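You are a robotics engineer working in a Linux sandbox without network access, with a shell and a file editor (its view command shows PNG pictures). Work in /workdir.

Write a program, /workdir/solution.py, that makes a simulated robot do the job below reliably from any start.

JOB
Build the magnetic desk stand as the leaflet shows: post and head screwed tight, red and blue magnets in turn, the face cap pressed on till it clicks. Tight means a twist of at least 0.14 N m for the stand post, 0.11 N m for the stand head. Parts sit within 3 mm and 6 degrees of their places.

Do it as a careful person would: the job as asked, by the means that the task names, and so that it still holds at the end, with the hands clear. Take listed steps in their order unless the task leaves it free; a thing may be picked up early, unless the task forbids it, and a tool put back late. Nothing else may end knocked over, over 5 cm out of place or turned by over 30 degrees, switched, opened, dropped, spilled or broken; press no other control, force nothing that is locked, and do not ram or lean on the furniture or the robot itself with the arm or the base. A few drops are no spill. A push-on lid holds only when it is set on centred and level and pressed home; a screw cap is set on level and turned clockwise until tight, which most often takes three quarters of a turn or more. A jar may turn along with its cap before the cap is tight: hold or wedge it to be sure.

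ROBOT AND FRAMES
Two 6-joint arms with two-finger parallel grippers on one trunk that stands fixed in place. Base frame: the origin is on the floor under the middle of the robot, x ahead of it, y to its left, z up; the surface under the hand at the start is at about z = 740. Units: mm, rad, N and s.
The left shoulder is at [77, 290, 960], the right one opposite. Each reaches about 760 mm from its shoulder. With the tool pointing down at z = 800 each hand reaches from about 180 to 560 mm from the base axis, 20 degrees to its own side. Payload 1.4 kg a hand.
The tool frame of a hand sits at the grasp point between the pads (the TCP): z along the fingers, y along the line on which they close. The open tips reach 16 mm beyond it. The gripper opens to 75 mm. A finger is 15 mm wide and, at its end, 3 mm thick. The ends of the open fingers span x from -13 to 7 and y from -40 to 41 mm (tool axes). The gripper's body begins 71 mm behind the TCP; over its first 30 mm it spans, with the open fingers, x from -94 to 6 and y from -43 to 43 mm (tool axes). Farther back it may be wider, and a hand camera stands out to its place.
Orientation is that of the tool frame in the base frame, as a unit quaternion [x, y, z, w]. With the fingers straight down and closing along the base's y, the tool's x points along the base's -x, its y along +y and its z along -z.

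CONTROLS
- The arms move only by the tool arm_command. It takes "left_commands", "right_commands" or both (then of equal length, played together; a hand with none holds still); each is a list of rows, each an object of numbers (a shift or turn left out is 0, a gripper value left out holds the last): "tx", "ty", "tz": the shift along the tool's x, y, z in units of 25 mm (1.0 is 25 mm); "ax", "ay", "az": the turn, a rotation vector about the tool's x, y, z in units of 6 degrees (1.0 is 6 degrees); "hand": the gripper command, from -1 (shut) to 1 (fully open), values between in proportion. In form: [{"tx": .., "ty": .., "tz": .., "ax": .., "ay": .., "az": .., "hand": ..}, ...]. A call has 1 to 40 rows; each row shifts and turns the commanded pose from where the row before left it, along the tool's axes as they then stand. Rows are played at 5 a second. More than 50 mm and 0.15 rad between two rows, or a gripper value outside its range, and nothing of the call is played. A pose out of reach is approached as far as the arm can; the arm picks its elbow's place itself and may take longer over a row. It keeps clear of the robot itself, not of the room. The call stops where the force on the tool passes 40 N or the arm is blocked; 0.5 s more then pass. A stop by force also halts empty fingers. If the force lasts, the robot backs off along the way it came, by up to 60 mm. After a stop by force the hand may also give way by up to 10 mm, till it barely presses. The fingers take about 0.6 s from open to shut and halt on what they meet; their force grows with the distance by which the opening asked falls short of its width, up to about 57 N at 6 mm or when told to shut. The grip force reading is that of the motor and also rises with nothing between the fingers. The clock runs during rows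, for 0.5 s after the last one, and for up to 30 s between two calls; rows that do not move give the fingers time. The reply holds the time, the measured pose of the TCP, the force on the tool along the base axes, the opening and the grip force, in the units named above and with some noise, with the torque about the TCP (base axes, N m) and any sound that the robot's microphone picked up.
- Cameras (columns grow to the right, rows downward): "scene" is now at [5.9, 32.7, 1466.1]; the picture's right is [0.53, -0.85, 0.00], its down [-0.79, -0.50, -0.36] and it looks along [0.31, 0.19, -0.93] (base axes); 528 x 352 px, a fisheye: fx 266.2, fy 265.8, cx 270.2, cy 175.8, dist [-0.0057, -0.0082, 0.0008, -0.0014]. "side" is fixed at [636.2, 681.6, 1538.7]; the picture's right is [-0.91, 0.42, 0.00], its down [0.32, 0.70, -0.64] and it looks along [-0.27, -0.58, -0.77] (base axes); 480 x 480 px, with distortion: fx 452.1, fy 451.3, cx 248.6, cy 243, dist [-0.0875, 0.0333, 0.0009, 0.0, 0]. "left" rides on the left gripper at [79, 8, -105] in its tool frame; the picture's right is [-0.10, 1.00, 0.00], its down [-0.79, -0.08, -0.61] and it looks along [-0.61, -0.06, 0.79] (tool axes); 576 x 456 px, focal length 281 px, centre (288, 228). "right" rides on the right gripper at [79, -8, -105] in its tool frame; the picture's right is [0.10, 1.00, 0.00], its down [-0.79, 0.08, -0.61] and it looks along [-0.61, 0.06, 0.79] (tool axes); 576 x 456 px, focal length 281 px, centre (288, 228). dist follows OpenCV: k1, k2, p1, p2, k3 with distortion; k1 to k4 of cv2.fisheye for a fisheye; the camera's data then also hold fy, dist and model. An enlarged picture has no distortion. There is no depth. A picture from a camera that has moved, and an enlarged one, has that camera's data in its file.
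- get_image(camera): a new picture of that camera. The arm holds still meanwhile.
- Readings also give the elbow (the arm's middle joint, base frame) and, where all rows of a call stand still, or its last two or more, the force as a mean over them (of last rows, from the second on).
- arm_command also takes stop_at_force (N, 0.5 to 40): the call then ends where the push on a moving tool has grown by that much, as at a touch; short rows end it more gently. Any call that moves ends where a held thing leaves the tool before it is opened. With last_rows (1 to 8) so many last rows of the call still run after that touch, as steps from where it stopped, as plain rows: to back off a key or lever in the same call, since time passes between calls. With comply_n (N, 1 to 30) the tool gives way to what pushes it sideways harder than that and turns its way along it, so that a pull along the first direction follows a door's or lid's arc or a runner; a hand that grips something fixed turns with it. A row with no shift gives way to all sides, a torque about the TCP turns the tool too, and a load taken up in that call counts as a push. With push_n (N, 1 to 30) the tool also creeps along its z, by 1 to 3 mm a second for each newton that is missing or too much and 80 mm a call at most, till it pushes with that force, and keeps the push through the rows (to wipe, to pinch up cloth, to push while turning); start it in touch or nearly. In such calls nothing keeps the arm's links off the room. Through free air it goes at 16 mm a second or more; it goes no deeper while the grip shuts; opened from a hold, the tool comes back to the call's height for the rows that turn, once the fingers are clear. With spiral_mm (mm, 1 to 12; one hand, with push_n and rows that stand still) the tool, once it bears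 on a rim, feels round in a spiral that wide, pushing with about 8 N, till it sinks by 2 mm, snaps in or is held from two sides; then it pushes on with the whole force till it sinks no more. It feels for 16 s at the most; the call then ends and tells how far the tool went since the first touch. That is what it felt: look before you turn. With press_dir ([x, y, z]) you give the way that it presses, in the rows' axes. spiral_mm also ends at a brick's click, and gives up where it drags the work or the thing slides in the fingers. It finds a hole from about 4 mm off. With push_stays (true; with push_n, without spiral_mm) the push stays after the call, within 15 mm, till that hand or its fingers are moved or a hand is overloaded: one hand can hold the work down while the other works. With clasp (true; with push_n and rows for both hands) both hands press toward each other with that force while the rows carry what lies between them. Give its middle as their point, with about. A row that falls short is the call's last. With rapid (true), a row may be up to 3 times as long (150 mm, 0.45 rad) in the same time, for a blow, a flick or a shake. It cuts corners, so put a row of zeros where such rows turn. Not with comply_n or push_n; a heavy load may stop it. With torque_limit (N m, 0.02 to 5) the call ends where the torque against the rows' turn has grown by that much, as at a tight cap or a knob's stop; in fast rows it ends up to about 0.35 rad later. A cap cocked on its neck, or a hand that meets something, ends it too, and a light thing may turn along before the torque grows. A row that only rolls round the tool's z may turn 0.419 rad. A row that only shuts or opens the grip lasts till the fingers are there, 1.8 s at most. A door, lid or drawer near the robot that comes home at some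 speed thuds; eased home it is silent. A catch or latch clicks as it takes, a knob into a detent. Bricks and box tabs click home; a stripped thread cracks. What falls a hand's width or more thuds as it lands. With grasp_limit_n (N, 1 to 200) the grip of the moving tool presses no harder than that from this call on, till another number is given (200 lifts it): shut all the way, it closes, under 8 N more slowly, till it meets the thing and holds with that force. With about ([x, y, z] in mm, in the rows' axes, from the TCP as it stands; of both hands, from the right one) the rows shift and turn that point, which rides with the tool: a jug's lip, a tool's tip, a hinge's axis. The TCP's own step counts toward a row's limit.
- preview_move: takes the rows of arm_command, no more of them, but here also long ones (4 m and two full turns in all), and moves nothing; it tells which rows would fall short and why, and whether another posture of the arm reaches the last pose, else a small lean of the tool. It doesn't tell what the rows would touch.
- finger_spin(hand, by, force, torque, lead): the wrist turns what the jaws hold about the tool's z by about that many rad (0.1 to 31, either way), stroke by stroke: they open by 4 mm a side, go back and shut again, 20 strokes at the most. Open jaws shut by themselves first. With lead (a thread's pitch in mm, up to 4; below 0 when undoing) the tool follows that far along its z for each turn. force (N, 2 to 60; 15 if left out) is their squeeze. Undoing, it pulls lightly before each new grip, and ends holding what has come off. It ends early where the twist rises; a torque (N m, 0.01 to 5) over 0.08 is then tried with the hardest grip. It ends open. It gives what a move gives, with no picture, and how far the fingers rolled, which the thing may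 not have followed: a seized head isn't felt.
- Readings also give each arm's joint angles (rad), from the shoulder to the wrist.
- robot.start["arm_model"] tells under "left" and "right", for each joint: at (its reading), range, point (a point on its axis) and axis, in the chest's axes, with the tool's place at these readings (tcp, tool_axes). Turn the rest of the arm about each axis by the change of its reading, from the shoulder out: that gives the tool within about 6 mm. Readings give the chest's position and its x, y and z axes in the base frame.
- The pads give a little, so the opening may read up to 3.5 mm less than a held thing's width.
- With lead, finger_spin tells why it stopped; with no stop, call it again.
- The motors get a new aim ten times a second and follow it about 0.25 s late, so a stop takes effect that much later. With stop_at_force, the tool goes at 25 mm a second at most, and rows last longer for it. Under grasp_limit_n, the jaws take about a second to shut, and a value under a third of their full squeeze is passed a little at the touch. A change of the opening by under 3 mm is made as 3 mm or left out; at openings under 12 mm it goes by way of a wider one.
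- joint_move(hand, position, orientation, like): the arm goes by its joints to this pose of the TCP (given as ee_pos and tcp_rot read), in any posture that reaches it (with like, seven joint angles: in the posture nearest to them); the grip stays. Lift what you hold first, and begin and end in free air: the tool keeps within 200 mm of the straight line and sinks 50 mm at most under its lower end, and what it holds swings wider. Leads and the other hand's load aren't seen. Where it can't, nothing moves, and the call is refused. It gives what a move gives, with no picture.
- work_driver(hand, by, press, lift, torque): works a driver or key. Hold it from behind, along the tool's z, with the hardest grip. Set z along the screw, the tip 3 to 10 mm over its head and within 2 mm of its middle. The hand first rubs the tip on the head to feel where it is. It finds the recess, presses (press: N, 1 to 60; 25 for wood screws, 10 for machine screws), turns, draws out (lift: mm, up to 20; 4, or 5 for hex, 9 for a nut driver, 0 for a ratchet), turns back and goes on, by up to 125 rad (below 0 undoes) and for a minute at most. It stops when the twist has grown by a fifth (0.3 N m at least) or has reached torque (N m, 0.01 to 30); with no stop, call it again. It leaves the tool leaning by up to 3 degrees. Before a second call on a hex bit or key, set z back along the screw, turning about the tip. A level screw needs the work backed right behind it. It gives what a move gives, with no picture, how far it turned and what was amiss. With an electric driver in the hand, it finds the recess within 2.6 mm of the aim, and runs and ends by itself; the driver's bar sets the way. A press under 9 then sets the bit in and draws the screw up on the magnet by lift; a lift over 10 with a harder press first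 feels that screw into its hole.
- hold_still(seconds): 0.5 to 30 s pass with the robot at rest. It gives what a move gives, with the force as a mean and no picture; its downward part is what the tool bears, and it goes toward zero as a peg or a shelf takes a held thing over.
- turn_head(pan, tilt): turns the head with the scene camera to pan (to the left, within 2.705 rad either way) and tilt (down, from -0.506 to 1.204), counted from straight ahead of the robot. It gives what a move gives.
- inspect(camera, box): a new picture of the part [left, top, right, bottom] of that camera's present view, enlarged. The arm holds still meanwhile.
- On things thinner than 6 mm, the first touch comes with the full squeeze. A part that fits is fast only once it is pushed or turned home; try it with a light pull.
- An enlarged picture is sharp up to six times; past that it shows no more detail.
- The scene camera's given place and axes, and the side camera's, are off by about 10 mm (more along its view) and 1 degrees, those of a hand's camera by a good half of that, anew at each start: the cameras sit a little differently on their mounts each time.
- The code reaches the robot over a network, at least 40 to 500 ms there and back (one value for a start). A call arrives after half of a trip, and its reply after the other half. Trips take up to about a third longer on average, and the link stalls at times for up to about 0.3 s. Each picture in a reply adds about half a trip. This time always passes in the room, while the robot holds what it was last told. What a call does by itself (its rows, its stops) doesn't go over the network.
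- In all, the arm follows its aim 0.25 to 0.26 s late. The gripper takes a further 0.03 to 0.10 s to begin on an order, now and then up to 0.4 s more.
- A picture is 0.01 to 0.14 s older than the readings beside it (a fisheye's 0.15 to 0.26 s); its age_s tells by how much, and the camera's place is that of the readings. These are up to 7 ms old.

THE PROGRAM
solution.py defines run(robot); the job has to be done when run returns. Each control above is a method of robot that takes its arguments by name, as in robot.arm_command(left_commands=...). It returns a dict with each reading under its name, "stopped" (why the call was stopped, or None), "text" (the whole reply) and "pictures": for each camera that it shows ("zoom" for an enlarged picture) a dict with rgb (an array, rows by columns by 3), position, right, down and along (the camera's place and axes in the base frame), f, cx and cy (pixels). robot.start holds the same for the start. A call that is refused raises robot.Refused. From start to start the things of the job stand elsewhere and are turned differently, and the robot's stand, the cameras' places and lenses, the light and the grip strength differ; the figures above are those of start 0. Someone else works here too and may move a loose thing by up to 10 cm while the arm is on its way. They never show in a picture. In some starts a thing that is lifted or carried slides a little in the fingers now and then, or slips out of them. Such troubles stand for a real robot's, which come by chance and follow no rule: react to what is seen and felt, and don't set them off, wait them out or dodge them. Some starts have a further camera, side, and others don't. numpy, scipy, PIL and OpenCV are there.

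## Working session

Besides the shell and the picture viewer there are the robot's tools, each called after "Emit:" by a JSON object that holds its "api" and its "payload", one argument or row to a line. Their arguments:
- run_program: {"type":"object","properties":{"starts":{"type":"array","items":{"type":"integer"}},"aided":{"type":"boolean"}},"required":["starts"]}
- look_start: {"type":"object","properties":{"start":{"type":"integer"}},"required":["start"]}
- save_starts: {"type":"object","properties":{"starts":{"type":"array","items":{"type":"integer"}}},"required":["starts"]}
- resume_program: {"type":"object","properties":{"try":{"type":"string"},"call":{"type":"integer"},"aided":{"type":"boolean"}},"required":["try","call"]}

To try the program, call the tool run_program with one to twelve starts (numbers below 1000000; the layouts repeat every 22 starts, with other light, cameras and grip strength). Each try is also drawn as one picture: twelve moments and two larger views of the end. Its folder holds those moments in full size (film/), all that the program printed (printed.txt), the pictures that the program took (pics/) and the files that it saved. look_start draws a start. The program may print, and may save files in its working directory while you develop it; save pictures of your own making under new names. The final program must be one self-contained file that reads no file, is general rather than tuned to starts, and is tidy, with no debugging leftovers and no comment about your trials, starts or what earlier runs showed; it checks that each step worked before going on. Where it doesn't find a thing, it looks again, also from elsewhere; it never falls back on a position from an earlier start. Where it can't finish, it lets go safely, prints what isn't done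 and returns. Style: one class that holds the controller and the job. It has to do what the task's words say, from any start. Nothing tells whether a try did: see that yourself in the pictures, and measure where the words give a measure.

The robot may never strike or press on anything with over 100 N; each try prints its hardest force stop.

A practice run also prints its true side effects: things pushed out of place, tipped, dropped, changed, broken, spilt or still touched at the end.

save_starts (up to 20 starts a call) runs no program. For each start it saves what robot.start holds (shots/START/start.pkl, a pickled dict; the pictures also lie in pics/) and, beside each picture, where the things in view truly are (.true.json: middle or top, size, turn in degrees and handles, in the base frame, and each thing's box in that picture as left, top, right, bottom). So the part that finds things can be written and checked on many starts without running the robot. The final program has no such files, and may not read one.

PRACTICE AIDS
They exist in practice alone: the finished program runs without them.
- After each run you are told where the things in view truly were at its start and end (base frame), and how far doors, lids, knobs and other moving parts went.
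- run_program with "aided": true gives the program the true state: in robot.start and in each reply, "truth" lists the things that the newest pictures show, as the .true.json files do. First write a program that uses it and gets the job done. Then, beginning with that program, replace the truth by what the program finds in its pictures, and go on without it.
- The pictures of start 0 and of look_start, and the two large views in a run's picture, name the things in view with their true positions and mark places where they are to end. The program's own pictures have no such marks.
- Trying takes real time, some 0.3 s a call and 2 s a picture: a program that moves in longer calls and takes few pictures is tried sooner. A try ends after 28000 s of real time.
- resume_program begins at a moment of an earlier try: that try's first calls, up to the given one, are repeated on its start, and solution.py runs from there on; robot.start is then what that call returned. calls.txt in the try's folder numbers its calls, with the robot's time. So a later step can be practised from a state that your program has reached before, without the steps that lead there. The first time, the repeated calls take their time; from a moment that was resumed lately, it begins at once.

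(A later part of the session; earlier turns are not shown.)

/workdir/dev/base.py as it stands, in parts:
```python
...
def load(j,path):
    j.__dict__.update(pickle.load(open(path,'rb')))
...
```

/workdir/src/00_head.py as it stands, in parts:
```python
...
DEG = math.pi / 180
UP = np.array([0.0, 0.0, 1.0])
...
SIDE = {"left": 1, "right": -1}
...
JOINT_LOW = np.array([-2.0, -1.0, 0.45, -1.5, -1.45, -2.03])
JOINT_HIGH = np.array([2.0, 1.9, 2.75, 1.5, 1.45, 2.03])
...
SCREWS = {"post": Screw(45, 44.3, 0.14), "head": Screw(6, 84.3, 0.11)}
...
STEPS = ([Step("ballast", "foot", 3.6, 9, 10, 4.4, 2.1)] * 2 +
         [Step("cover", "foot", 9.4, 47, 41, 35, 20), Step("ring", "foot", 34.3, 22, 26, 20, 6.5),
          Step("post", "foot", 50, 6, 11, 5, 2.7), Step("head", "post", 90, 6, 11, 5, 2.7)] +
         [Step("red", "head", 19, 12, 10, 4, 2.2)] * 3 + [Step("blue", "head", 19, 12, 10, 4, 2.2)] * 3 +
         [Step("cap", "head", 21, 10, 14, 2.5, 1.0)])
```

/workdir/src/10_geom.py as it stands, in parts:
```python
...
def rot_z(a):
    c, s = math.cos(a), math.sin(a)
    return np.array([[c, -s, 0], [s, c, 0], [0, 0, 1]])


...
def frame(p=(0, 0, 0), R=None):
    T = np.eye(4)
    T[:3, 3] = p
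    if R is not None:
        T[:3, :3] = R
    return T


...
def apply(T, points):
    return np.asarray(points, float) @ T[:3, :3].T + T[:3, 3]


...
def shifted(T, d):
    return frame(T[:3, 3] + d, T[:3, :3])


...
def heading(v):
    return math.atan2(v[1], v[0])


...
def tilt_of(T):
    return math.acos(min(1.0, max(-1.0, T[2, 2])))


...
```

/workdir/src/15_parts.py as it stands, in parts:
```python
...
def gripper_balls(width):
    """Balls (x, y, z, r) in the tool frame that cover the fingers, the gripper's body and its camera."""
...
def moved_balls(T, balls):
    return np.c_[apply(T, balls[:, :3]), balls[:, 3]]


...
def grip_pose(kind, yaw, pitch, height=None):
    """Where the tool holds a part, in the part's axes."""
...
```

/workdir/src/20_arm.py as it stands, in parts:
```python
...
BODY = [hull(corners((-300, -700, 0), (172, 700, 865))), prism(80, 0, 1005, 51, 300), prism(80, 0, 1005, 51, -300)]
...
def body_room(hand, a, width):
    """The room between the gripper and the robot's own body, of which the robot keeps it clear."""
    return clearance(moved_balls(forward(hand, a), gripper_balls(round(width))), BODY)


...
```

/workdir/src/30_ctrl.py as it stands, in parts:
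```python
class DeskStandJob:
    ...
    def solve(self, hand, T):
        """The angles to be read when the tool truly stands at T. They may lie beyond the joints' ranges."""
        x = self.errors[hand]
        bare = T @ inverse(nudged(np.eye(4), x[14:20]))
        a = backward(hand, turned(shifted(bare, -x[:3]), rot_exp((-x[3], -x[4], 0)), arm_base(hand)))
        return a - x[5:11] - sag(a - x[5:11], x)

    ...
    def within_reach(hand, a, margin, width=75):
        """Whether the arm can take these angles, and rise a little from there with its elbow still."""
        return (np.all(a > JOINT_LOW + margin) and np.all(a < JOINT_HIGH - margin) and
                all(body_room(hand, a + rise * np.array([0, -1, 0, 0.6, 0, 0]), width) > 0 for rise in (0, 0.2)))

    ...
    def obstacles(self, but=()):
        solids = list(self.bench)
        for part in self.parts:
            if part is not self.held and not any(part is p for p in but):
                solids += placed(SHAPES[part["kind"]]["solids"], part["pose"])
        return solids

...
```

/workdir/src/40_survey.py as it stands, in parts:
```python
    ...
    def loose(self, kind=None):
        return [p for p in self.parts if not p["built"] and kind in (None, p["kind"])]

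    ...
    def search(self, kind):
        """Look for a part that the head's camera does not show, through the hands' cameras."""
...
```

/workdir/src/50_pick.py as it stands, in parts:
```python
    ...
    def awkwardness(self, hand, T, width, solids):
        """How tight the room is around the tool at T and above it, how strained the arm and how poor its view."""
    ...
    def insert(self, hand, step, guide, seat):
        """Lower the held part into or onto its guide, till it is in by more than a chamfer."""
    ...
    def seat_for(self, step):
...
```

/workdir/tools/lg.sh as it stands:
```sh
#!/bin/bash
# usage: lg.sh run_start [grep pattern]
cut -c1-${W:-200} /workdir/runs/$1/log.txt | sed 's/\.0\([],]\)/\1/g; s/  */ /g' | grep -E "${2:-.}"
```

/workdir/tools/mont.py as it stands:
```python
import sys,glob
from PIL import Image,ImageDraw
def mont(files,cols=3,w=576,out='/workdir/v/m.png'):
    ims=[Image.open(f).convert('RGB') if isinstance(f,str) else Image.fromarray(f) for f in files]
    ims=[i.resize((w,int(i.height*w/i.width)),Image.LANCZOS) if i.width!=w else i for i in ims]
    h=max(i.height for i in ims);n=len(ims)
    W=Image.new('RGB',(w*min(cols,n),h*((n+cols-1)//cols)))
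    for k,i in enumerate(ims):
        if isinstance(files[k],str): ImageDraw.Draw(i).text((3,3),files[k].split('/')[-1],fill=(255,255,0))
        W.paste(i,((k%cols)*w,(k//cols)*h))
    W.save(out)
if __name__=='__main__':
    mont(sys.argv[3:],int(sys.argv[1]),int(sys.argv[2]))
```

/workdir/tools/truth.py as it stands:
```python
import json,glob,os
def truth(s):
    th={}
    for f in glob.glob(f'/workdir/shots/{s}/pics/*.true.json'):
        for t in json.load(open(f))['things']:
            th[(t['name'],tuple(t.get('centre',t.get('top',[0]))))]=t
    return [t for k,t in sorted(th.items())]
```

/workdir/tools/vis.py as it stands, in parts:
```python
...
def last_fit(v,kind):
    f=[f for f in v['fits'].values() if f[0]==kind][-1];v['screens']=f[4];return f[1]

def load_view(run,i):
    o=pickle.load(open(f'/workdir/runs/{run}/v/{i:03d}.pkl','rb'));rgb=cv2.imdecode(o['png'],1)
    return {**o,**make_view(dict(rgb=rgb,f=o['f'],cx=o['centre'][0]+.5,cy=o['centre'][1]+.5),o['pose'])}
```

View /workdir/runs/035_start10/film.png

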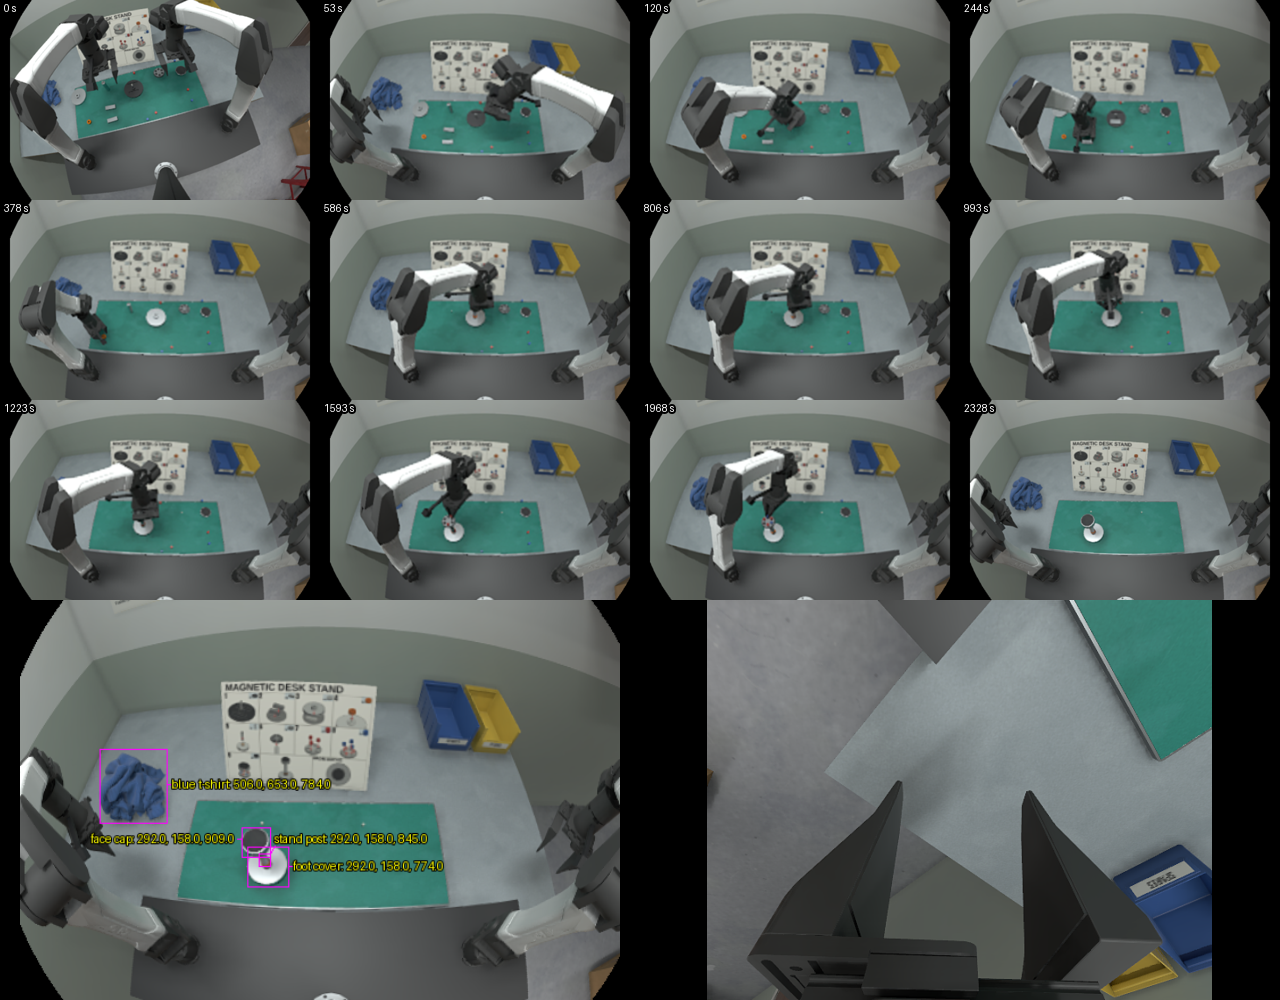

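```bash
cd /workdir && W=170 tools/lg.sh 035_start14 | sed -n '/BUILT 8/,/BUILT 10/p' | cut -c1-170; W=170 tools/lg.sh 035_start10 | sed -n '/BUILT 9/,/BUILT 10/p'
```

```text
BUILT 8 red # 784
 see v115 red 0.69 red 0.66 [ 588.57 -237.37 740.4 ] tilt 0.04
 see v116 red 0.66 red 0.65 [ 586.86 -238.54 740.36] tilt 0.04
PICK blue right cost 28.98 pitch 15 lean 0 at [ 582. -240. 740.] calls 9 open 10.70 grasp [ 3.46 -0. 21.48] # 796
 watch v117 red 0.80 stand 0.82 head 0.89 guide [ 0.11 0.02 -1.13] held [-0.39 1.01 26.83 1.34 -1.48 0.35] grasp [ 2.28 0.06 20.75]
 watch v118 red 0.74 stand 0.78 head 0.86 guide [-0.05 -0.01 -0.12] held [ 0.55 1.18 12.33 0.33 -0.45 -0.18] grasp [ 2.53 0.04 20.44]
 watch v119 red 0.67 stand 0.77 head 0.83 guide [-0.05 -0.01 -1.6 ] held [-0.23 0.42 2.77 -0.61 -0.23 -0.13] grasp [ 2.39 0.05 20.3 ]
 wiggle 8 blue sank 0.4 of 1.6 [1.7, 0.9, 7.6]
 watch v120 red 0.72 stand 0.62 head 0.86 guide [ 0.01 0.01 -0.23] held [ 0.38 -0.01 9.45 -0.1 1.24 -0.12] grasp [ 2.73 0. 20.09]
 watch v121 red 0.65 stand 0.57 head 0.81 guide [-0.05 0. -1.59] held [-0.8 0.13 2.99 -0.53 1.62 -0.03] grasp [ 2.62 0.02 19.97]
 wiggle 8 blue sank 0.5 of 1.6 [-0.3, 0.5, 4.3]
 watch v122 red 0.71 stand 0.60 head 0.85 guide [-0.03 -0. -0.02] held [ 0.4 -0.56 7.59 -0.98 1.87 -0.24] grasp [ 2.88 0.02 19.78]
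 watch v123 red 0.68 stand 0.60 head 0.85 guide [-0.07 0.02 -1.44] held [ 0.57 -0.56 3.3 -1.23 1.76 -0.23] grasp [ 2.78 0.02 19.69]
 wiggle 8 blue sank 0.9 of 1.6 [-2.9, -2.5, 4.2]
TROUBLE the blue does not go in v123 red 0.68 stand 0.60 head 0.85
 release blue z -0.8 [-2.8, -0.5, 5.5]
SETDOWN right [ 421.93 -223.68 752. ] # 862
STOCK v125 cap(525,-318) blue(415,-223) blue(302,-270) blue(231,-61)t90 # 871
 see v126 red 0.80 red 0.54 [ 416.95 -225.66 752.05] tilt 0.09
 see v127 red 0.77 [ 416.51 -225.41 752.02] tilt 0.03
PICK blue right cost 32.99 pitch 15 lean 0 at [ 415. -224. 752.] calls 7 open 10.40 grasp [ 3.26 0. 21.64] # 881
 watch v128 red 0.80 stand 0.66 head 0.88 guide [ 0.05 0.06 -0.72] held [-0.74 -5.39 24.39 1.34 -1.33 0.12] grasp [ 2.43 0.01 21.37]
 watch v129 red 0.78 stand 0.67 head 0.88 guide [-0.04 0.01 -0.1 ] held [ 0.98 0.79 14.46 1.66 -1.23 0.24] grasp [ 2.44 0.03 21.34]
 watch v130 red 0.66 stand 0.59 head 0.84 guide [-0.06 -0. -1.52] held [-0.67 0.76 3.17 0.74 -0.16 0.44] grasp [ 2.4 0.05 21.3 ]
 wiggle 1 blue sank 1.8 of 1.6 [-0.5, -0.3, 3.5]
 watch v131 red 0.70 stand 0.59 head 0.84 guide [-0.03 0.01 -1.88] held [-0.49 0.35 1.87 0.48 -0.49 0.43] grasp [ 2.33 0.02 21.25]
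 release blue z 147.8 [-2.7, -3, 3]
SITS True blue v132 stand 0.60 head 0.85 red 0.69 [-0.05 0.19 0.18 0.17 -0.35 -0.01] foot [442.59 4.5 ] 4.87 [([429, 5, 780], -97, 0)]
BUILT 9 blue # 898
 see v133 red 0.77 [ 303.15 -269.95 751.93] tilt 0.09
 see v134 red 0.74 [ 302.53 -269.54 751.9 ] tilt 0.14
PICK blue left cost 39.11 pitch 35 lean 0 at [ 302. -270. 752.] calls 11 open 10.70 grasp [ 7.41 -0. 21.34] # 914
 watch v135 red 0.79 stand 0.65 head 0.82 guide [-0.01 -0.03 -0.45] held [ 1. 6.12 26.86 -0.97 -1.6 1.07] grasp [ 6.39 -0.06 21.06]
 watch v136 red 0.76 stand 0.61 head 0.77 guide [-0.02 0.06 0.01] held [ 0.54 -0.41 11.82 -0.53 -0.78 0.2 ] grasp [ 6.45 -0.14 21. ]
 watch v137 red 0.75 stand 0.59 head 0.74 guide [ 0.01 0.06 -0.7 ] held [-0.39 0.11 1.66 0. 0.28 0.17] grasp [ 6.42 -0.13 21.01]
 release blue z 148.7 [-2, 1.5, 1.7]
SITS True blue v138 stand 0.59 head 0.78 red 0.71 [-0.18 0.01 0.42 0.22 0.09 0. ] foot [440.96 -2.53] 4.37 [([429, 5, 780], -97, 0)]
BUILT 10 blue # 933
BUILT 9 blue # 876
 see v125 red 0.87 [203.8 11.41 751.95] tilt 0.08
 see v126 red 0.86 [204.33 11.24 751.98] tilt 0.12
PICK blue left cost 40.68 pitch -15 lean 0 at [203. 9. 752.] calls 6 open 10.60 grasp [-0.03 -0. 21.16] # 885
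 watch v127 red 0.91 stand 0.71 head 0.82 guide [ 0.09 -0.04 -1.21] held [ 2.24 -1.39 26.73 -2.02 -3.29 -0.48] grasp [-0.5 -0.02 20.95]
 watch v128 red 0.85 stand 0.68 head 0.79 guide [ 0. 0. -0.27] held [ 0.87 -1.7 7.55 -0.54 -0.07 -0.08] grasp [-0.52 -0.03 20.9 ]
 watch v129 red 0.88 stand 0.68 head 0.80 guide [ 0.08 0.01 -1.39] held [ 0.05 0.16 2.83 0.59 1.11 -0.16] grasp [-0.46 -0.03 20.88]
 wiggle 8 blue sank 1.0 of 1.6 [-1.4, 1.7, 4.7]
 watch v130 red 0.87 stand 0.68 head 0.79 guide [ 0.14 0.01 -0.44] held [ 1.75 -0.6 7.5 0.91 1.78 -0.69] grasp [-0.51 -0.04 20.85]
 watch v131 red 0.88 stand 0.70 head 0.82 guide [ 0.2 -0.1 -1.47] held [-0.52 0.55 3.37 2.14 3.26 0.49] grasp [-0.47 -0.04 20.85]
 wiggle 8 blue sank 0.5 of 1.7 [-1.1, 1, 4.7]
 watch v132 red 0.83 stand 0.70 head 0.81 guide [ 0.16 -0.05 -0.1 ] held [ 2.98 -0.22 7.81 2.23 3.24 -0.61] grasp [-0.52 -0.04 20.83]
 watch v133 red 0.86 stand 0.71 head 0.82 guide [ 0.22 -0.11 -1.4 ] held [-1.07 0.1 3.77 3.12 5.18 0.34] grasp [-0.51 -0.03 20.84]
 wiggle 8 blue sank 0.8 of 2.1 [-1.1, 1.1, 3.7]
TROUBLE the blue does not go in v133 red 0.86 stand 0.71 head 0.82
 release blue z -0.6 [-2.6, 2.5, 2.6]
SETDOWN left [277.24 -19.46 752. ] # 946
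STOCK v135 cap(409,-226) blue(491,-220) blue(273,-19) # 955
 steer miss [ 0.25 -0.19 -1.85 -0.21 0.06 0.1 ] at [-1.02 -0.03 1.81 1. 0.02 0.05] # 956
 see v136 red 0.83 [273.36 -18.83 751.85] tilt 0.04
 see v137 red 0.79 [273.59 -18.49 751.78] tilt 0.06
PICK blue left cost 31.71 pitch 15 lean 0 at [274. -20. 752.] calls 8 open 10.60 grasp [ 3.66 0. 22.17] # 966
 watch v138 red 0.78 stand 0.68 head 0.84 guide [-0.01 -0.3 -2.35] held [-1.73 1.05 27.58 -1.51 -3.59 0.29] grasp [ 2.76 0.03 22.02]
 watch v139 red 0.77 stand 0.63 head 0.83 guide [-0.04 -0.15 -1.46] held [ 2. -0.76 10.2 -0.47 -1.36 -0.06] grasp [ 2.73 0.03 22.05]
 watch v140 red 0.78 stand 0.62 head 0.81 guide [-0.03 -0.11 -2.4 ] held [-0.44 0.66 0.99 0.54 1. 0. ] grasp [ 2.74 0.01 22.05]
 release blue z 146.4 [-1.7, 0.7, 3.5]
SITS True blue v141 stand 0.71 head 0.81 red 0.81 [-0.04 0.03 0.49 0.28 -0.22 0. ] foot [292.88 146.76] -178.80 [([292, 158, 780], 82, 0)]
BUILT 10 blue # 986
```

```bash
cd /workdir && python3 tools/mont.py 2 640 runs/035_start14/v/119.jpg runs/035_start14/v/131.jpg runs/035_start10/v/129.jpg runs/035_start10/v/133.jpg
```

```text
(no output)
```

View /workdir/v/m.png

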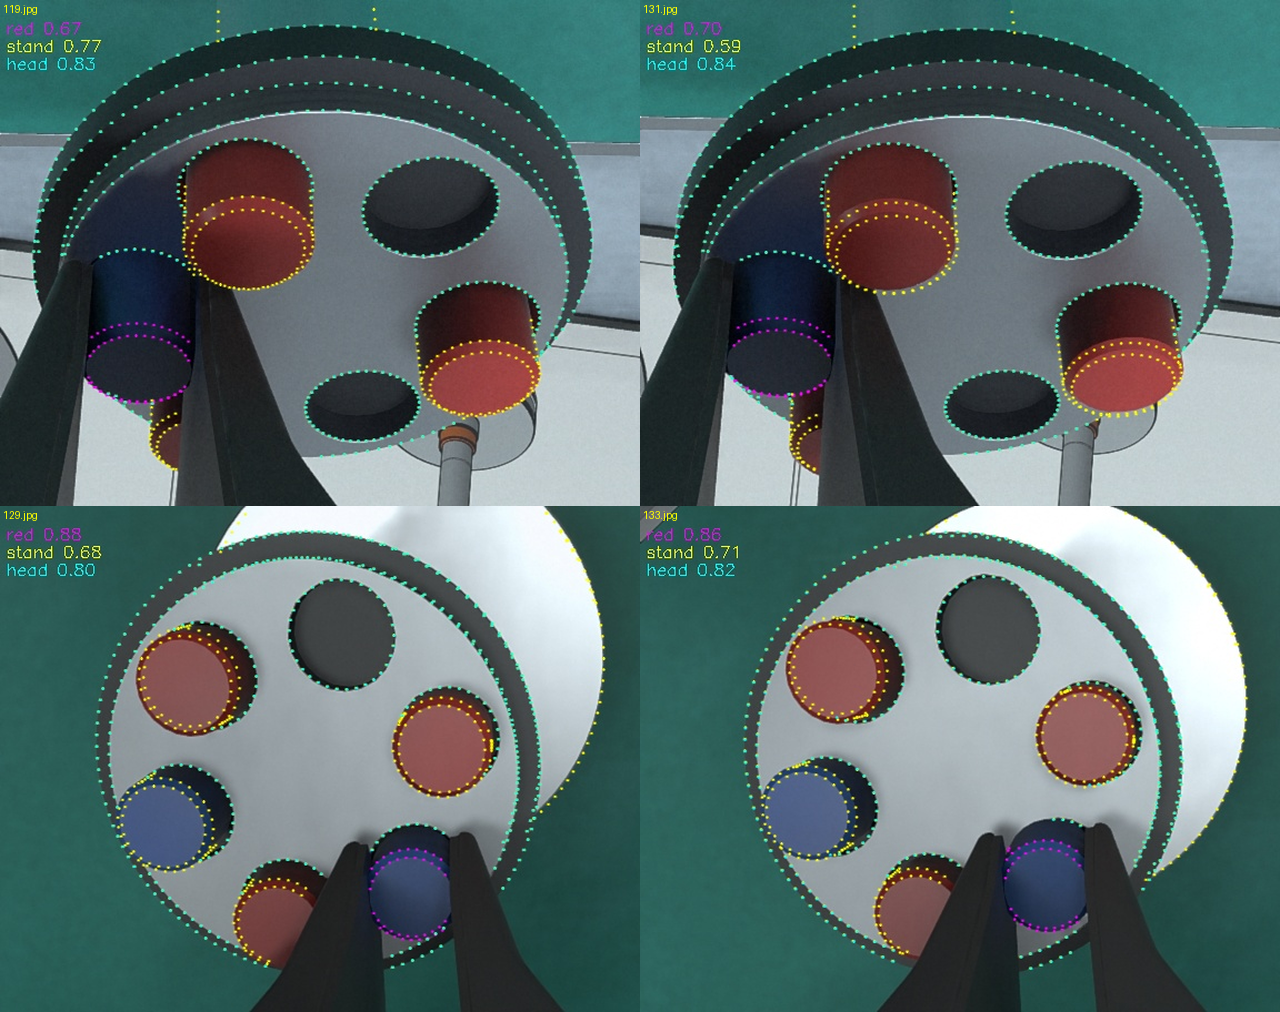

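```bash
cd /workdir && W=170 tools/lg.sh 035_start5 | sed -n '/BUILT 7/,$p' | head -12; python3 tools/mont.py 2 640 runs/035_start5/v/112.jpg runs/035_start5/v/114.jpg runs/035_start2/v/071.jpg runs/035_start2/v/073.jpg; python3 - <<'E'
import sys;sys.path.insert(0,'tools')
from truth import truth
for n in range(22):
    T=truth(n);p=[t for t in T if 'pallet' in t['name']][0]['centre']
    print(n,p[:2],[(t['name'],t['centre'],t['yaw'],t['tilt']) for t in T if 3<t['tilt']<177 or (t['centre'][0]<245 and abs(t['centre'][1])<500)])
E
```

```text
BUILT 7 red # 757
TROUBLE the red is not where it was v112 red 0.12
STOCK v114 cap(466,-218) red(222,132)t90 blue(533,-128) blue(292,-218) blue(267,54) # 773
TROUBLE the red is not where it was v115 red 0.12
STOCK v117 cap(466,-218) red(222,132)t90 blue(533,-128) blue(292,-218) blue(267,54) # 787
TROUBLE the red is not where it was v118 red 0.12
STOCK v120 cap(466,-218) red(222,132)t90 blue(533,-128) blue(292,-218) blue(267,54) # 801
TROUBLE the red is not where it was v121 red 0.18
STOCK v123 cap(466,-218) red(222,132)t89 blue(533,-128) blue(292,-218) blue(267,54) # 815
TROUBLE the red is not where it was v124 red 0.13
STOCK v126 cap(466,-218) red(222,132)t90 blue(533,-128) blue(292,-218) blue(267,54) # 829
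TROUBLE the red is not where it was v127 red 0.12
0 [440.0, 50.0] []
1 [440.0, 100.0] []
2 [390.0, 100.0] [('stand head', [221.0, 80.0, 755.0], 62.0, 37)]
3 [440.0, 0.0] []
4 [440.0, 50.0] []
5 [390.0, 50.0] [('foot cover', [457.0, 408.0, 763.0], -142.0, 13), ('red magnet', [226.0, 136.0, 746.0], 94.0, 90), ('red magnet', [241.0, -132.0, 758.0], 79.0, 0)]
6 [540.0, 100.0] [('blue magnet', [384.0, 44.0, 746.0], 88.0, 90), ('face cap', [711.0, -191.0, 755.0], 77.0, 14), ('foot cover', [569.0, 453.0, 764.0], 141.0, 14), ('red magnet', [380.0, 156.0, 746.0], 88.0, 90)]
7 [440.0, 50.0] []
8 [390.0, 150.0] [('face cap', [553.0, -158.0, 756.0], 153.0, 17)]
9 [390.0, 50.0] []
10 [340.0, 50.0] [('blue magnet', [205.0, 17.0, 758.0], -81.0, 0), ('blue magnet', [240.0, -216.0, 758.0], -90.0, 0), ('red magnet', [226.0, -29.0, 758.0], -85.0, 0)]
11 [390.0, 0.0] [('face cap', [551.0, -278.0, 757.0], 41.0, 18)]
12 [490.0, 0.0] [('blue magnet', [330.0, 15.0, 746.0], -90.0, 90), ('face cap', [656.0, -264.0, 756.0], 26.0, 16)]
13 [490.0, 100.0] []
14 [390.0, 0.0] [('blue magnet', [226.0, -58.0, 746.0], 89.0, 90)]
15 [390.0, 0.0] [('blue magnet', [228.0, -200.0, 746.0], 85.0, 90)]
16 [340.0, 0.0] [('blue magnet', [240.0, -266.0, 758.0], -90.0, 0), ('red magnet', [222.0, -95.0, 758.0], 101.0, 0)]
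17 [390.0, 100.0] [('blue magnet', [242.0, 162.0, 758.0], 110.0, 0)]Traceback (most recent call last):
  File "<stdin>", line 5, in <module>
KeyError: 'tilt'
```

View /workdir/v/m.png

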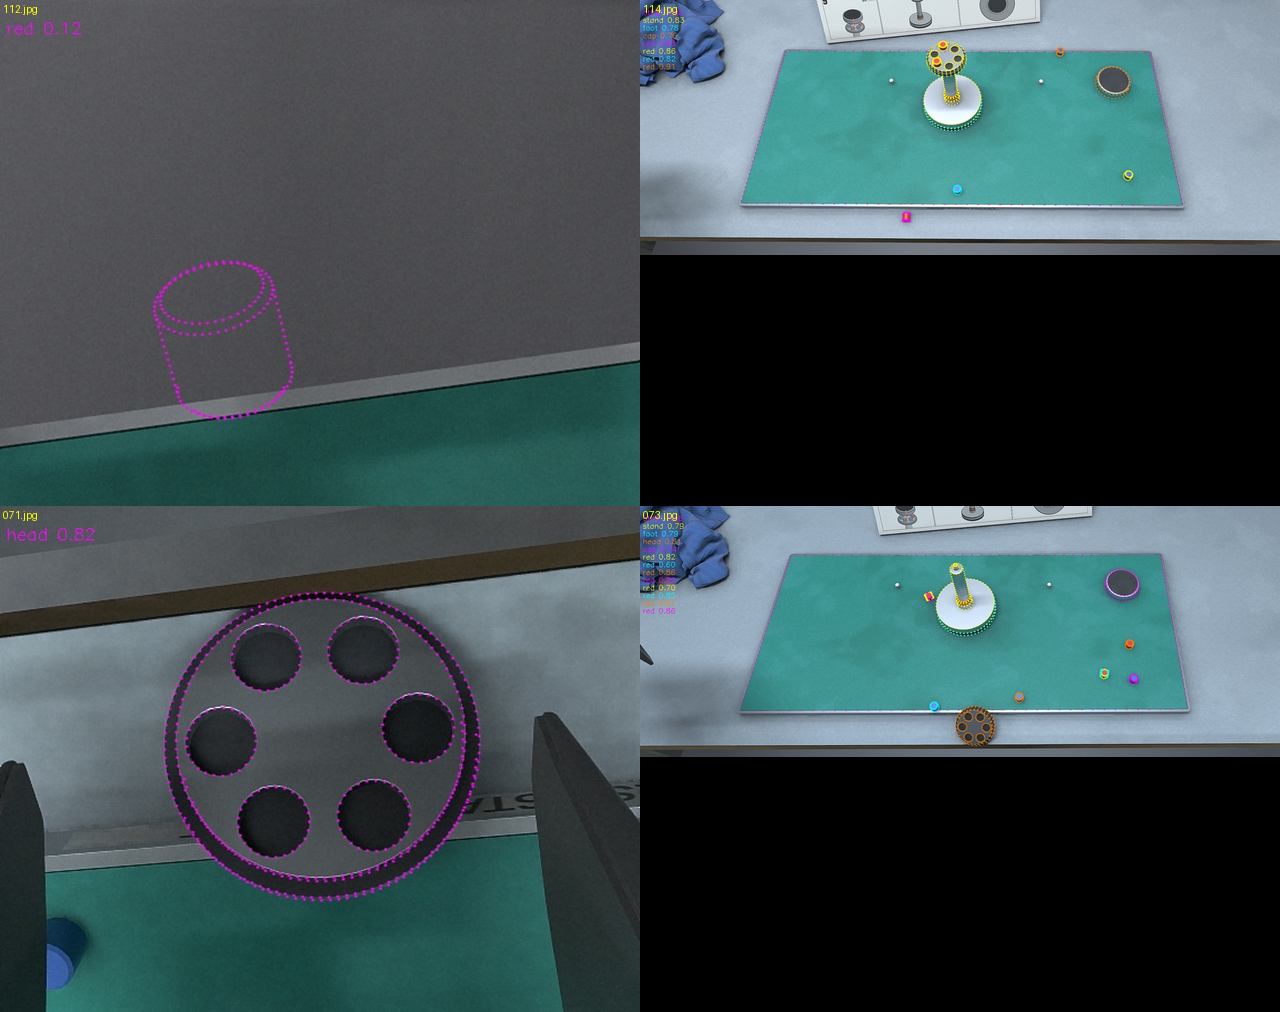

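```bash
cd /workdir && cat > tools/st.py <<'E'
import sys;sys.path.insert(0,'/workdir/tools')
from plan import *
def state(run,upto=0,tag='cal'):
    """job as saved after calibration, with the first steps built"""
    j=DeskStandJob.__new__(DeskStandJob);j.__dict__.update(pickle.load(open('/workdir/runs/%s/state_%s.pkl'%(run,tag),'rb')))
    j.mishaps=[]
    for step in STEPS[:upto]:
        g,seat=j.seat_for(step);p=min(j.loose(step.kind),key=lambda p:tilt_of(p['pose']))
        p['built']=True;p['pose']=shifted(g['pose']@seat,-5.7*UP*(step.kind in SCREWS))
    return j
def why(j,h,T,w,solids):
    a=j.solve(h,T)
    bad=np.where((a<JOINT_LOW+.12)|(a>JOINT_HIGH-.12))[0]
    if len(bad):return 'j%d'%bad[0]
    if body_room(h,a,w)<=0:return 'B'
    if not j.within_reach(h,a,.12,w):return 'b'
    c=j.awkwardness(h,T,w,solids)
    return 'X' if c==math.inf else '%d'%c
E
cat > /tmp/a.py <<'E'
import sys;sys.path.insert(0,'/workdir/tools')
from st import *
j=state('035_start2',5);p=j.loose('head')[0];p['pose']=last_fit(load_view('035_start2',71),'head')
P=p['pose'];P=P@frame(R=rot_z(heading(P[2,:2])));print(P,j.pallet[:3,3])
for h in SIDE:
  print(h,'    '+' '.join('%3d'%y for y in range(-180,180,15)))
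  for d in range(-70,71,10):
    print('%4d     '%d+' '.join('%3s'%why(j,h,P@grip_pose('head',y*DEG,d*DEG),73,j.obstacles()) for y in range(-180,180,15)))
E
python3 /tmp/a.py
```

```text
[[  0.79   0.16  -0.59 236.28]
 [ -0.13   0.99   0.1   92.33]
 [  0.6    0.     0.8  743.07]
 [  0.     0.     0.     1.  ]] [399.4  113.18 752.  ]
left     -180 -165 -150 -135 -120 -105 -90 -75 -60 -45 -30 -15   0  15  30  45  60  75  90 105 120 135 150 165
 -70      j2  j2  j2  j2  j2  j2  j2  j2  j1  j0  j0  j0  j0  j0  j0  j0  j0  j0  j2  j2  j2  j2  j2  j2
 -60      j1  j3  j3  j3  j3  j3  j3   B   B   B   B   B   B   B   B   B  j2  j2  j2  j2  j1  j1  j1  j1
 -50      j4  j4   B   B   B   B   B   B   B   B   B   B   B   B   B   B  j2  j2  j2  j2  j1  j1  j1  j3
 -40      j4   B   B   B   B   B   B   B   B   B   B   B   B   B   B  j2  j2  j2  j2  j2  j1  j1  j2  j2
 -30       B   B   B   B   B   B   B   B   B   B   B   B   B   B  j2  j2  j2  j2  j2  j2  j2  j2  j2  j2
 -20      j2   B   B   B   B   B   B   B   B   B   B   B   B   B  j2  j2  j2  j2  j2  j2  j2  j2  j2  j2
 -10      j2   B   B   B   B   B   B   B   B   B   B   B   B  j2  j2  j2  j2  j2  j2  j2  j2  j2  j2  j2
   0      j2  j2   B   B   B   B   B   B   B   B   B  j2  j2  j2  j2  j2  j2  j2  j2  j2  j2  j2  j2  j2
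  10      j2  j2  j2  j2  j2  j2  j2  j2  j2  j2  j2  j2  j2  j2  j2  j2  j2  j2  j2  j2  j2  j2  j2  j2
  20      j2  j2  j2  j2  j2  j2  j2  j2  j2  j2  j2  j2  j2  j2  j2  j5  j5  j5  j5  j5  j5  j5  j5  j5
  30      j5  j2  j2  j2  j2  j2  j2  j2  j2  j2  j2  j2  j2   B  j5  j5  j5  j5  j5  j5  j5  j5  j5  j5
  40      j5  j5  j2  j2  j2  j2  j2  j2  j2  j2  j2  j2  j2  j5  j5  j5  j5  j5  j5  j5  j5  j5  j5  j5
  50      j5  j5  j2  j2  j2  j2  j2  j2  j2  j2  j2  j2  j4  j4  j5  j5  j5  j5  j5  j5  j5  j5  j5  j5
  60      j5  j5  j5  j2  j2  j2  j2  j1  j1  j1  j1  j3  j3  j3  j3  j3  j3  j3  j3  j5  j5  j5  j5  j5
  70      j5  j5  j5  j5  j2  j2  j2  j1  j1  j1  j1  j1  j3  j3  j3  j3  j3  j3  j3  j3  j3  j5  j5  j5
right     -180 -165 -150 -135 -120 -105 -90 -75 -60 -45 -30 -15   0  15  30  45  60  75  90 105 120 135 150 165
 -70      j2  j2  j2  j2  j2  j2  j2  j2  j1  j0  j0  j0  j0  j0  j0  j0  j0  j0  j2  j2  j2  j2  j2  j2
 -60      j1  j3  j3  j3  j3  j3  j3  j5  j5   B   B   B   B   B  j2  j2  j2  j2  j2  j1  j1  j1  j1  j1
 -50      j1  j4  j4  j3  j3  j3  j3  j5  j5   B   B   B   B   B  j2  j2  j2  j2  j2  j2  j1  j1  j1  j1
 -40       B  j4  j5  j5  j5  j5  j5  j5  j5   B   B   B   B   B  j3  j2  j2  j2  j2  j2  j2  j1  j1  j2
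 -30       B   B  j5  j5  j5  j5  j5  j5  j5  j5   B   B   B   B   B  j3  j2  j2  j2  j2  j2  j2  j2   B
 -20       B   B  j5  j5  j5  j5  j5  j5  j5  j5   B   B   B   B   B   B   B  j3  j2  j2  j2  j3   B   B
 -10       B   B  j5  j5  j5  j5  j5  j5  j5  j5  j5   B   B   B   B   B   B   B   B   B   B   B   B   B
   0       B   B  j5  j5  j5  j5  j5  j5  j5  j5  j5   B   B   B   B   B   B   B   B   B   B   B   B   B
  10       B   B  j5  j5  j5  j5  j5  j5  j5  j5  j5  j5   B   B   B   B   B   B   B   B   B   B   B   B
  20       B   B  j5  j5  j5  j5  j5  j5  j5  j5  j5  j5   B   B   B   B   B   B   B   B   B   B   B   B
  30       B   B  j5  j5  j5  j3  j3  j3  j3  j3  j3  j5   B   B   B   B   B   B   B   B   B   B   B   B
  40       B   B  j5  j3  j3  j2  j2  j2  j2  j2  j3  j3  j4  j4   B   B   B   B   B   B   B   B   B   B
  50       B  j5  j3  j3  j2  j2  j2  j2  j2  j2  j1  j3  j3  j4  j4   B   B   B   B   B   B   B   B   B
  60       B  j5  j3  j2  j2  j2  j2  j2  j2  j1  j1  j1  j1  j3  j3  j3  j3  j3   B   B   B   B   B   B
  70      j5  j3  j2  j2  j2  j2  j2  j2  j1  j1  j1  j1  j1  j3  j3  j3  j3  j3  j3  j3   B   B   B   B
```

```bash
cd /workdir && ls shots/2/pics shots/5/pics shots/14/pics shots/15/pics shots/10/pics | grep png; cat dev/t9.py dev/t10.py; grep -l preview dev/*.py runs/*/solution.py | head
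```

```text
000_left.png
000_right.png
000_scene.png
000_side.png
000_left.png
000_right.png
000_scene.png
000_side.png
000_left.png
000_right.png
000_scene.png
000_side.png
000_left.png
000_right.png
000_scene.png
000_side.png
000_left.png
000_right.png
000_scene.png
000_side.png
def row(A,B):
    s=offset(A,B);return dict(zip(("tx","ty","tz","ax","ay","az"),map(float,np.r_[s[:3]/25,s[3:]/(6*DEG)])))
def run(robot):
    j=begin(robot);h='left';r=j.robot
    j.bench=[hull(corners((100,-900,0),(1000,900,860)))]
    j.park('right');j.out={'left'}
    home=backward(h,frame((400,300,930),tool_axes(0,0)))
    j.steer(h,home)
    if START==0:
      for opts,rw in((dict(torque_limit=.02),{'az':.001}),(dict(stop_at_force=.5),{'tz':.001}),(dict(torque_limit=.02),{'az':.02}),(dict(stop_at_force=.5),{'tz':-.01}),(dict(torque_limit=.02),{'az':.2}),(dict(stop_at_force=.5),{'tz':-.1})):
        for k in range(3):
            a=j.angles(h);t=j.now['t']
            j.now=r.r.arm_command(left_commands=[rw,{q:-v for q,v in rw.items()}]*10 if k==2 else [rw]*10,**opts)
            say(opts,rw,'stopped:',j.now['stopped'],(j.angles(h)-a)/DEG,j.now['t']-t)
      say(j.now['text'])
      return
    rng=np.random.default_rng(START);out=[]
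    for k in range(150):
        y,z,yaw,pitch=rng.uniform(-100,520),rng.uniform(765,1020),rng.uniform(-100,100)*DEG,rng.uniform(-30,40)*DEG
        R=tool_axes(yaw+heading((250,y-300)),pitch);A=frame((400,y,z),R);B=frame((60,y,z),R)
        try:t=r.r.preview_move(left_commands=[row(forward(h,j.aim[h]),A),row(A,B)])['text']
        except r.Refused as e:t='REFUSED '+str(e)
        out.append((A,B,t))
        if k<6:say(y,z,yaw/DEG,pitch/DEG,t)
    pickle.dump(out,open('probe.pkl','wb'))
START=int(os.getcwd().split('start')[-1])
def run(robot):
    j=begin(robot);h='left';j.note_lag=lambda *a:0
    T=frame((430,120,930),tool_axes(-25*DEG,15*DEG));a=backward(h,T)
    j.park('right')
    def err(tag):
        e=[]
        for s in(1,-1,1,-1):
            j.play(h,[a+s*5*DEG],rest=2);j.play(h,[a+s*2.5*DEG,a],rest=4);e.append(j.angles(h)-a)
        say(tag,np.mean(e,0)/DEG)
    err('start')
    if START==1:
        for v in(0.004,0.0004,0.00004):
            n={0.004:2,0.0004:15,0.00004:0}[v]
            for k in range(n):j.robot.arm_command(left_commands=[{'az':v}]*40)
            err('tiny az %g total %.2f'%(v,n*40*v*6))
        for k in range(15):j.robot.arm_command(left_commands=[{'az':.3004},{'az':-.2996}]*20)
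        err('pairs 1.44')
    else:
        for r in range(4):
            for k in range(5):
                j.swing(h,T,T[:3,3],0 if k==0 else -50*DEG,50*DEG)
                if START==3:j.set_jaws(h,0)
                j.swing(h,T,T[:3,3],50*DEG,-50*DEG,1e-6)
                if START==3:j.set_jaws(h,44)
            err('swings')
dev/t9.py
runs/005_start0/solution.py
runs/027_start0/solution.py
runs/027_start1/solution.py
runs/027_start2/solution.py
runs/028_start0/solution.py
runs/028_start1/solution.py
runs/028_start2/solution.py
```

View /workdir/start0/pics/000_side.png

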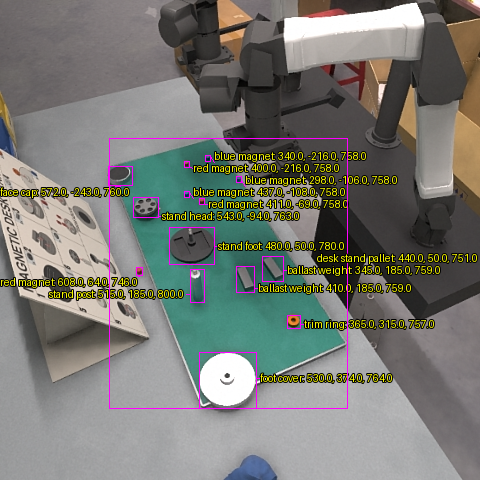

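```bash
cd /workdir && cat > /tmp/b.py <<'E'
import sys,re;sys.path.insert(0,'/workdir/tools')
from st import *
import collections
D=[]
for f in glob.glob('runs/*/probe.pkl'):D+=pickle.load(open(f,'rb'));print(f)
print(len(D))
c=collections.Counter(re.sub(r'-?[\d.]+','#',t) for A,B,t in D)
for k,v in c.most_common(8):print(v,k[:400])
print(D[0][2])
E
python3 /tmp/b.py
```

```text
runs/028_start1/probe.pkl
runs/028_start2/probe.pkl
300
150 left hand would fall short: row # (row #: the arm would meet the robot's body; short by # mm and # rad; no clear posture reaches the last pose from here)
45 every row is in reach
19 left hand would fall short: row # (row #: joint # at its end (# is at the shoulder); short by # mm and # rad; no clear posture reaches the last pose from here)
18 left hand would fall short: row #, # (row #: joint # at its end (# is at the shoulder); short by # mm and # rad; no clear posture reaches the last pose from here)
17 left hand would fall short: row #, # (row #: joint # at its end (# is at the shoulder); short by # mm and # rad; another posture of the arm reaches the last pose)
17 left hand would fall short: row #, # (row #: joint # at its end (# is at the shoulder); short by # mm and # rad; no clear posture reaches the last pose from here; it does with the tool turned by [#, #, #] rad about the base axes)
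15 left hand would fall short: row # (row #: the arm would meet the robot's body; short by # mm and # rad; no clear posture reaches the last pose from here; it does with the tool turned by [#, #, #] rad about the base axes)
11 left hand would fall short: row # (row #: joint # at its end (# is at the shoulder); short by # mm and # rad; another posture of the arm reaches the last pose)
left hand would fall short: row 2 (row 2: joint 4 at its end (1 is at the shoulder); short by 86.0 mm and 0.0 rad; another posture of the arm reaches the last pose)
```

```bash
cd /workdir && cat > /tmp/b.py <<'E'
import sys,re;sys.path.insert(0,'/workdir/tools')
from st import *
D=[]
for f in glob.glob('runs/*/probe.pkl'):D+=pickle.load(open(f,'rb'))
rows=[]
for A,B,t in D:
    m=re.search(r"short: row 2 \(row 2: the arm would meet the robot's body; short by ([\d.]+)",t)
    if not m:continue
    T=shifted(B,(float(m.group(1)),0,0));b=moved_balls(T,gripper_balls(75))
    g=[(s[:,:3]@b[:,:3].T-s[:,3:]).max(0)-b[:,3] for s in BODY];k=np.argmin([x.min() for x in g]);i=g[k].argmin()
    rows.append((k,g[k].min(),*T[:3,3],*gripper_balls(75)[i],*b[i,:3],*apply(T,(79,8,-105))))
rows=np.array(rows);r=rows[rows[:,0]==0];r=r[np.argsort(r[:,4])]
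np.set_printoptions(precision=0)
print(len(rows),len(r));print(r[r[:,4]<830][:,1:].round().astype(int))
E
python3 /tmp/b.py; python3 tools/mont.py 2 640 shots/14/pics/000_side.png shots/14/pics/000_scene.png
```

```text
169 119
[[   0  289  -35  766   82    8 -108   16  188  -79  845  192  -78  843]
 [ -13  225  146  766    7  -62  -58    4  163  140  825  218  224  872]
 [ -11  227  225  767    7  -62  -58    4  165  213  825  233  273  889]
 [  -3  298   70  767   82   -8 -108   16  185   89  839  192  103  838]
 [ -10  232  161  772  -70  -62  -58    4  166  125  852  251  273  838]
 [ -13  212  241  772    7   62  -58    4  163  281  829  134  191  866]
 [ -12  226  281  775    7  -62  -58    4  164  268  833  231  329  897]
 [ -11  188  -38  775    7  -62  -58    4  165  -96  833  109  -11  877]
 [ -11  221   97  777    7  -62  -58    4  165   70  836  194  163  888]
 [ -13  226  417  778  -57   62  -58    4  163  440  856  219  299  836]
 [  -2  254  392  778  -70   62  -58    4  174  415  851  290  298  863]
 [ -12  183  419  779    7   62  -58    4  164  481  835   88  423  870]
 [ -12  178   86  779    7   59  -45    4  164  144  825  107   81  890]
 [ -11  224  217  780    7  -62  -58    4  165  197  838  218  273  899]
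 [ -13  212  -32  780    7   62  -58    4  163    8  837  147  -82  883]
 [ -27  239  412  781   82   -8 -108   16  161  518  817  177  523  816]
 [ -12  226  415  781    7   62  -58    4  164  427  838  218  374  906]
 [  -2  260   43  782  -70  -62  -58    4  174   -2  834  294  105  893]
 [ -11  231  219  782    7   62  -58    4  165  210  835  199  117  859]
 [  -4  234  -54  783  -58  -59  -45    4  172  -31  850  326   22  837]
 [  -6  242  -58  785  -70  -62  -58    4  170 -103  855  268   36  874]
 [ -13  218  123  787    7  -62  -58    4  163   92  846  194  184  901]
 [  -6  203  189  788   82   -8 -108   16   99  177  875  102  193  873]
 [ -19  236  302  789   82   -8 -108   16  169  406  846  185  410  845]
 [  -9  279   40  789   82    8 -108   16  179  -22  857  182  -19  855]
 [ -27  166  460  790    7   59  -45    4  149  518  835   83  457  892]
 [ -12  225   55  791    7  -62  -58    4  164   31  845  163  138  872]
 [  -8  228  -34  792  -58  -59  -45    4  164  -34  861  283   76  839]
 [ -12  195  464  794    7  -59  -45    4  164  414  839  161  500  916]
 [ -10  279  154  796   82   -8 -108   16  178  228  849  192  237  848]
 [ -10  204    3  796    7   62  -58    4  166   58  849   97  -13  871]
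 [ -14  231  362  797    7   62  -58    4  162  346  845  193  249  853]
 [ -10  191  320  798    7   40   16    0  162  351  785  153  310  924]
 [  -5  306  352  798   82   -8 -108   16  183  395  837  193  408  837]
 [ -11  233  381  798    7   62  -58    4  165  353  842  205  260  841]
 [ -12  227  442  800    7   62  -58    4  164  420  853  215  335  876]
 [ -10  202   31  800    7   40   16    0  162   47  790  185   24  931]
 [ -10  183  173  802    7   40   16    0  162  210  790  151  175  930]
 [ -11  224  226  803    7   59  -45    4  165  234  848  199  154  911]
 [  -8  237  -45  803  -58  -59  -45    4  166  -23  861  325    6  887]
 [  -1  265  -53  804  -70  -62  -58    4  175  -71  865  320    9  907]
 [ -11  219  231  805    7  -59  -45    4  165  207  850  187  302  911]
 [  -3  256   59  806  -70  -62  -58    4  173    5  853  283  116  921]
 [   3  314  223  806   82    8 -108   16  191  188  853  195  190  852]
 [  -7  239  -71  810  -45  -59  -45    4  169  -78  860  289    6  903]
 [ -13  204  208  811    7   59  -45    4  162  249  856  151  168  924]
 [  -9  181  100  811    7   40   16    0  163  139  798  136  101  935]
 [ -13  198  -79  813    7  -59  -45    4  163 -128  856  112  -36  902]
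 [ -11  210  439  815    7  -53  -32    4  165  409  848  168  502  924]
 [ -10  223  442  816    7   59  -45    4  164  425  859  216  341  901]
 [   2  320  261  817   82    8 -108   16  190  268  855  194  268  854]
 [ -11  213   12  817    7   59  -45    4  162   48  858  124  -45  896]
 [  -5  248  121  820  -70  -62  -58    4  171   46  843  261  146  948]
 [ -12  198  341  820    7  -53  -32    4  164  298  851  118  389  913]
 [  -9  230  307  820  -58  -59  -45    4  167  248  858  243  371  935]
 [ -13  189  327  821    7  -53  -32    4  163  280  853  125  364  930]
 [ -16  225  431  821   82   -8 -108   16  120  505  865  134  515  864]
 [   1  318   26  822   82    8 -108   16  189    4  857  193    5  857]
 [ -10  222  343  826    7  -53  -32    4  166  347  853  201  454  893]
 [ -10  201  453  827    7  -53  -32    4  164  414  859  148  505  935]
 [ -42  155  453  827    7   40   16    0  130  486  812   89  431  939]
 [  -5  192  205  827    7  -53  -32    4  171  156  859  118  234  933]
 [ -11  221  436  828  -47   53  -32    4  154  460  858  241  363  935]
 [  -9  205  309  828    7   48  -20    1  164  335  849  171  274  950]
 [ -16  225  385  829   82   -8 -108   16  165  502  865  181  504  865]]
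```

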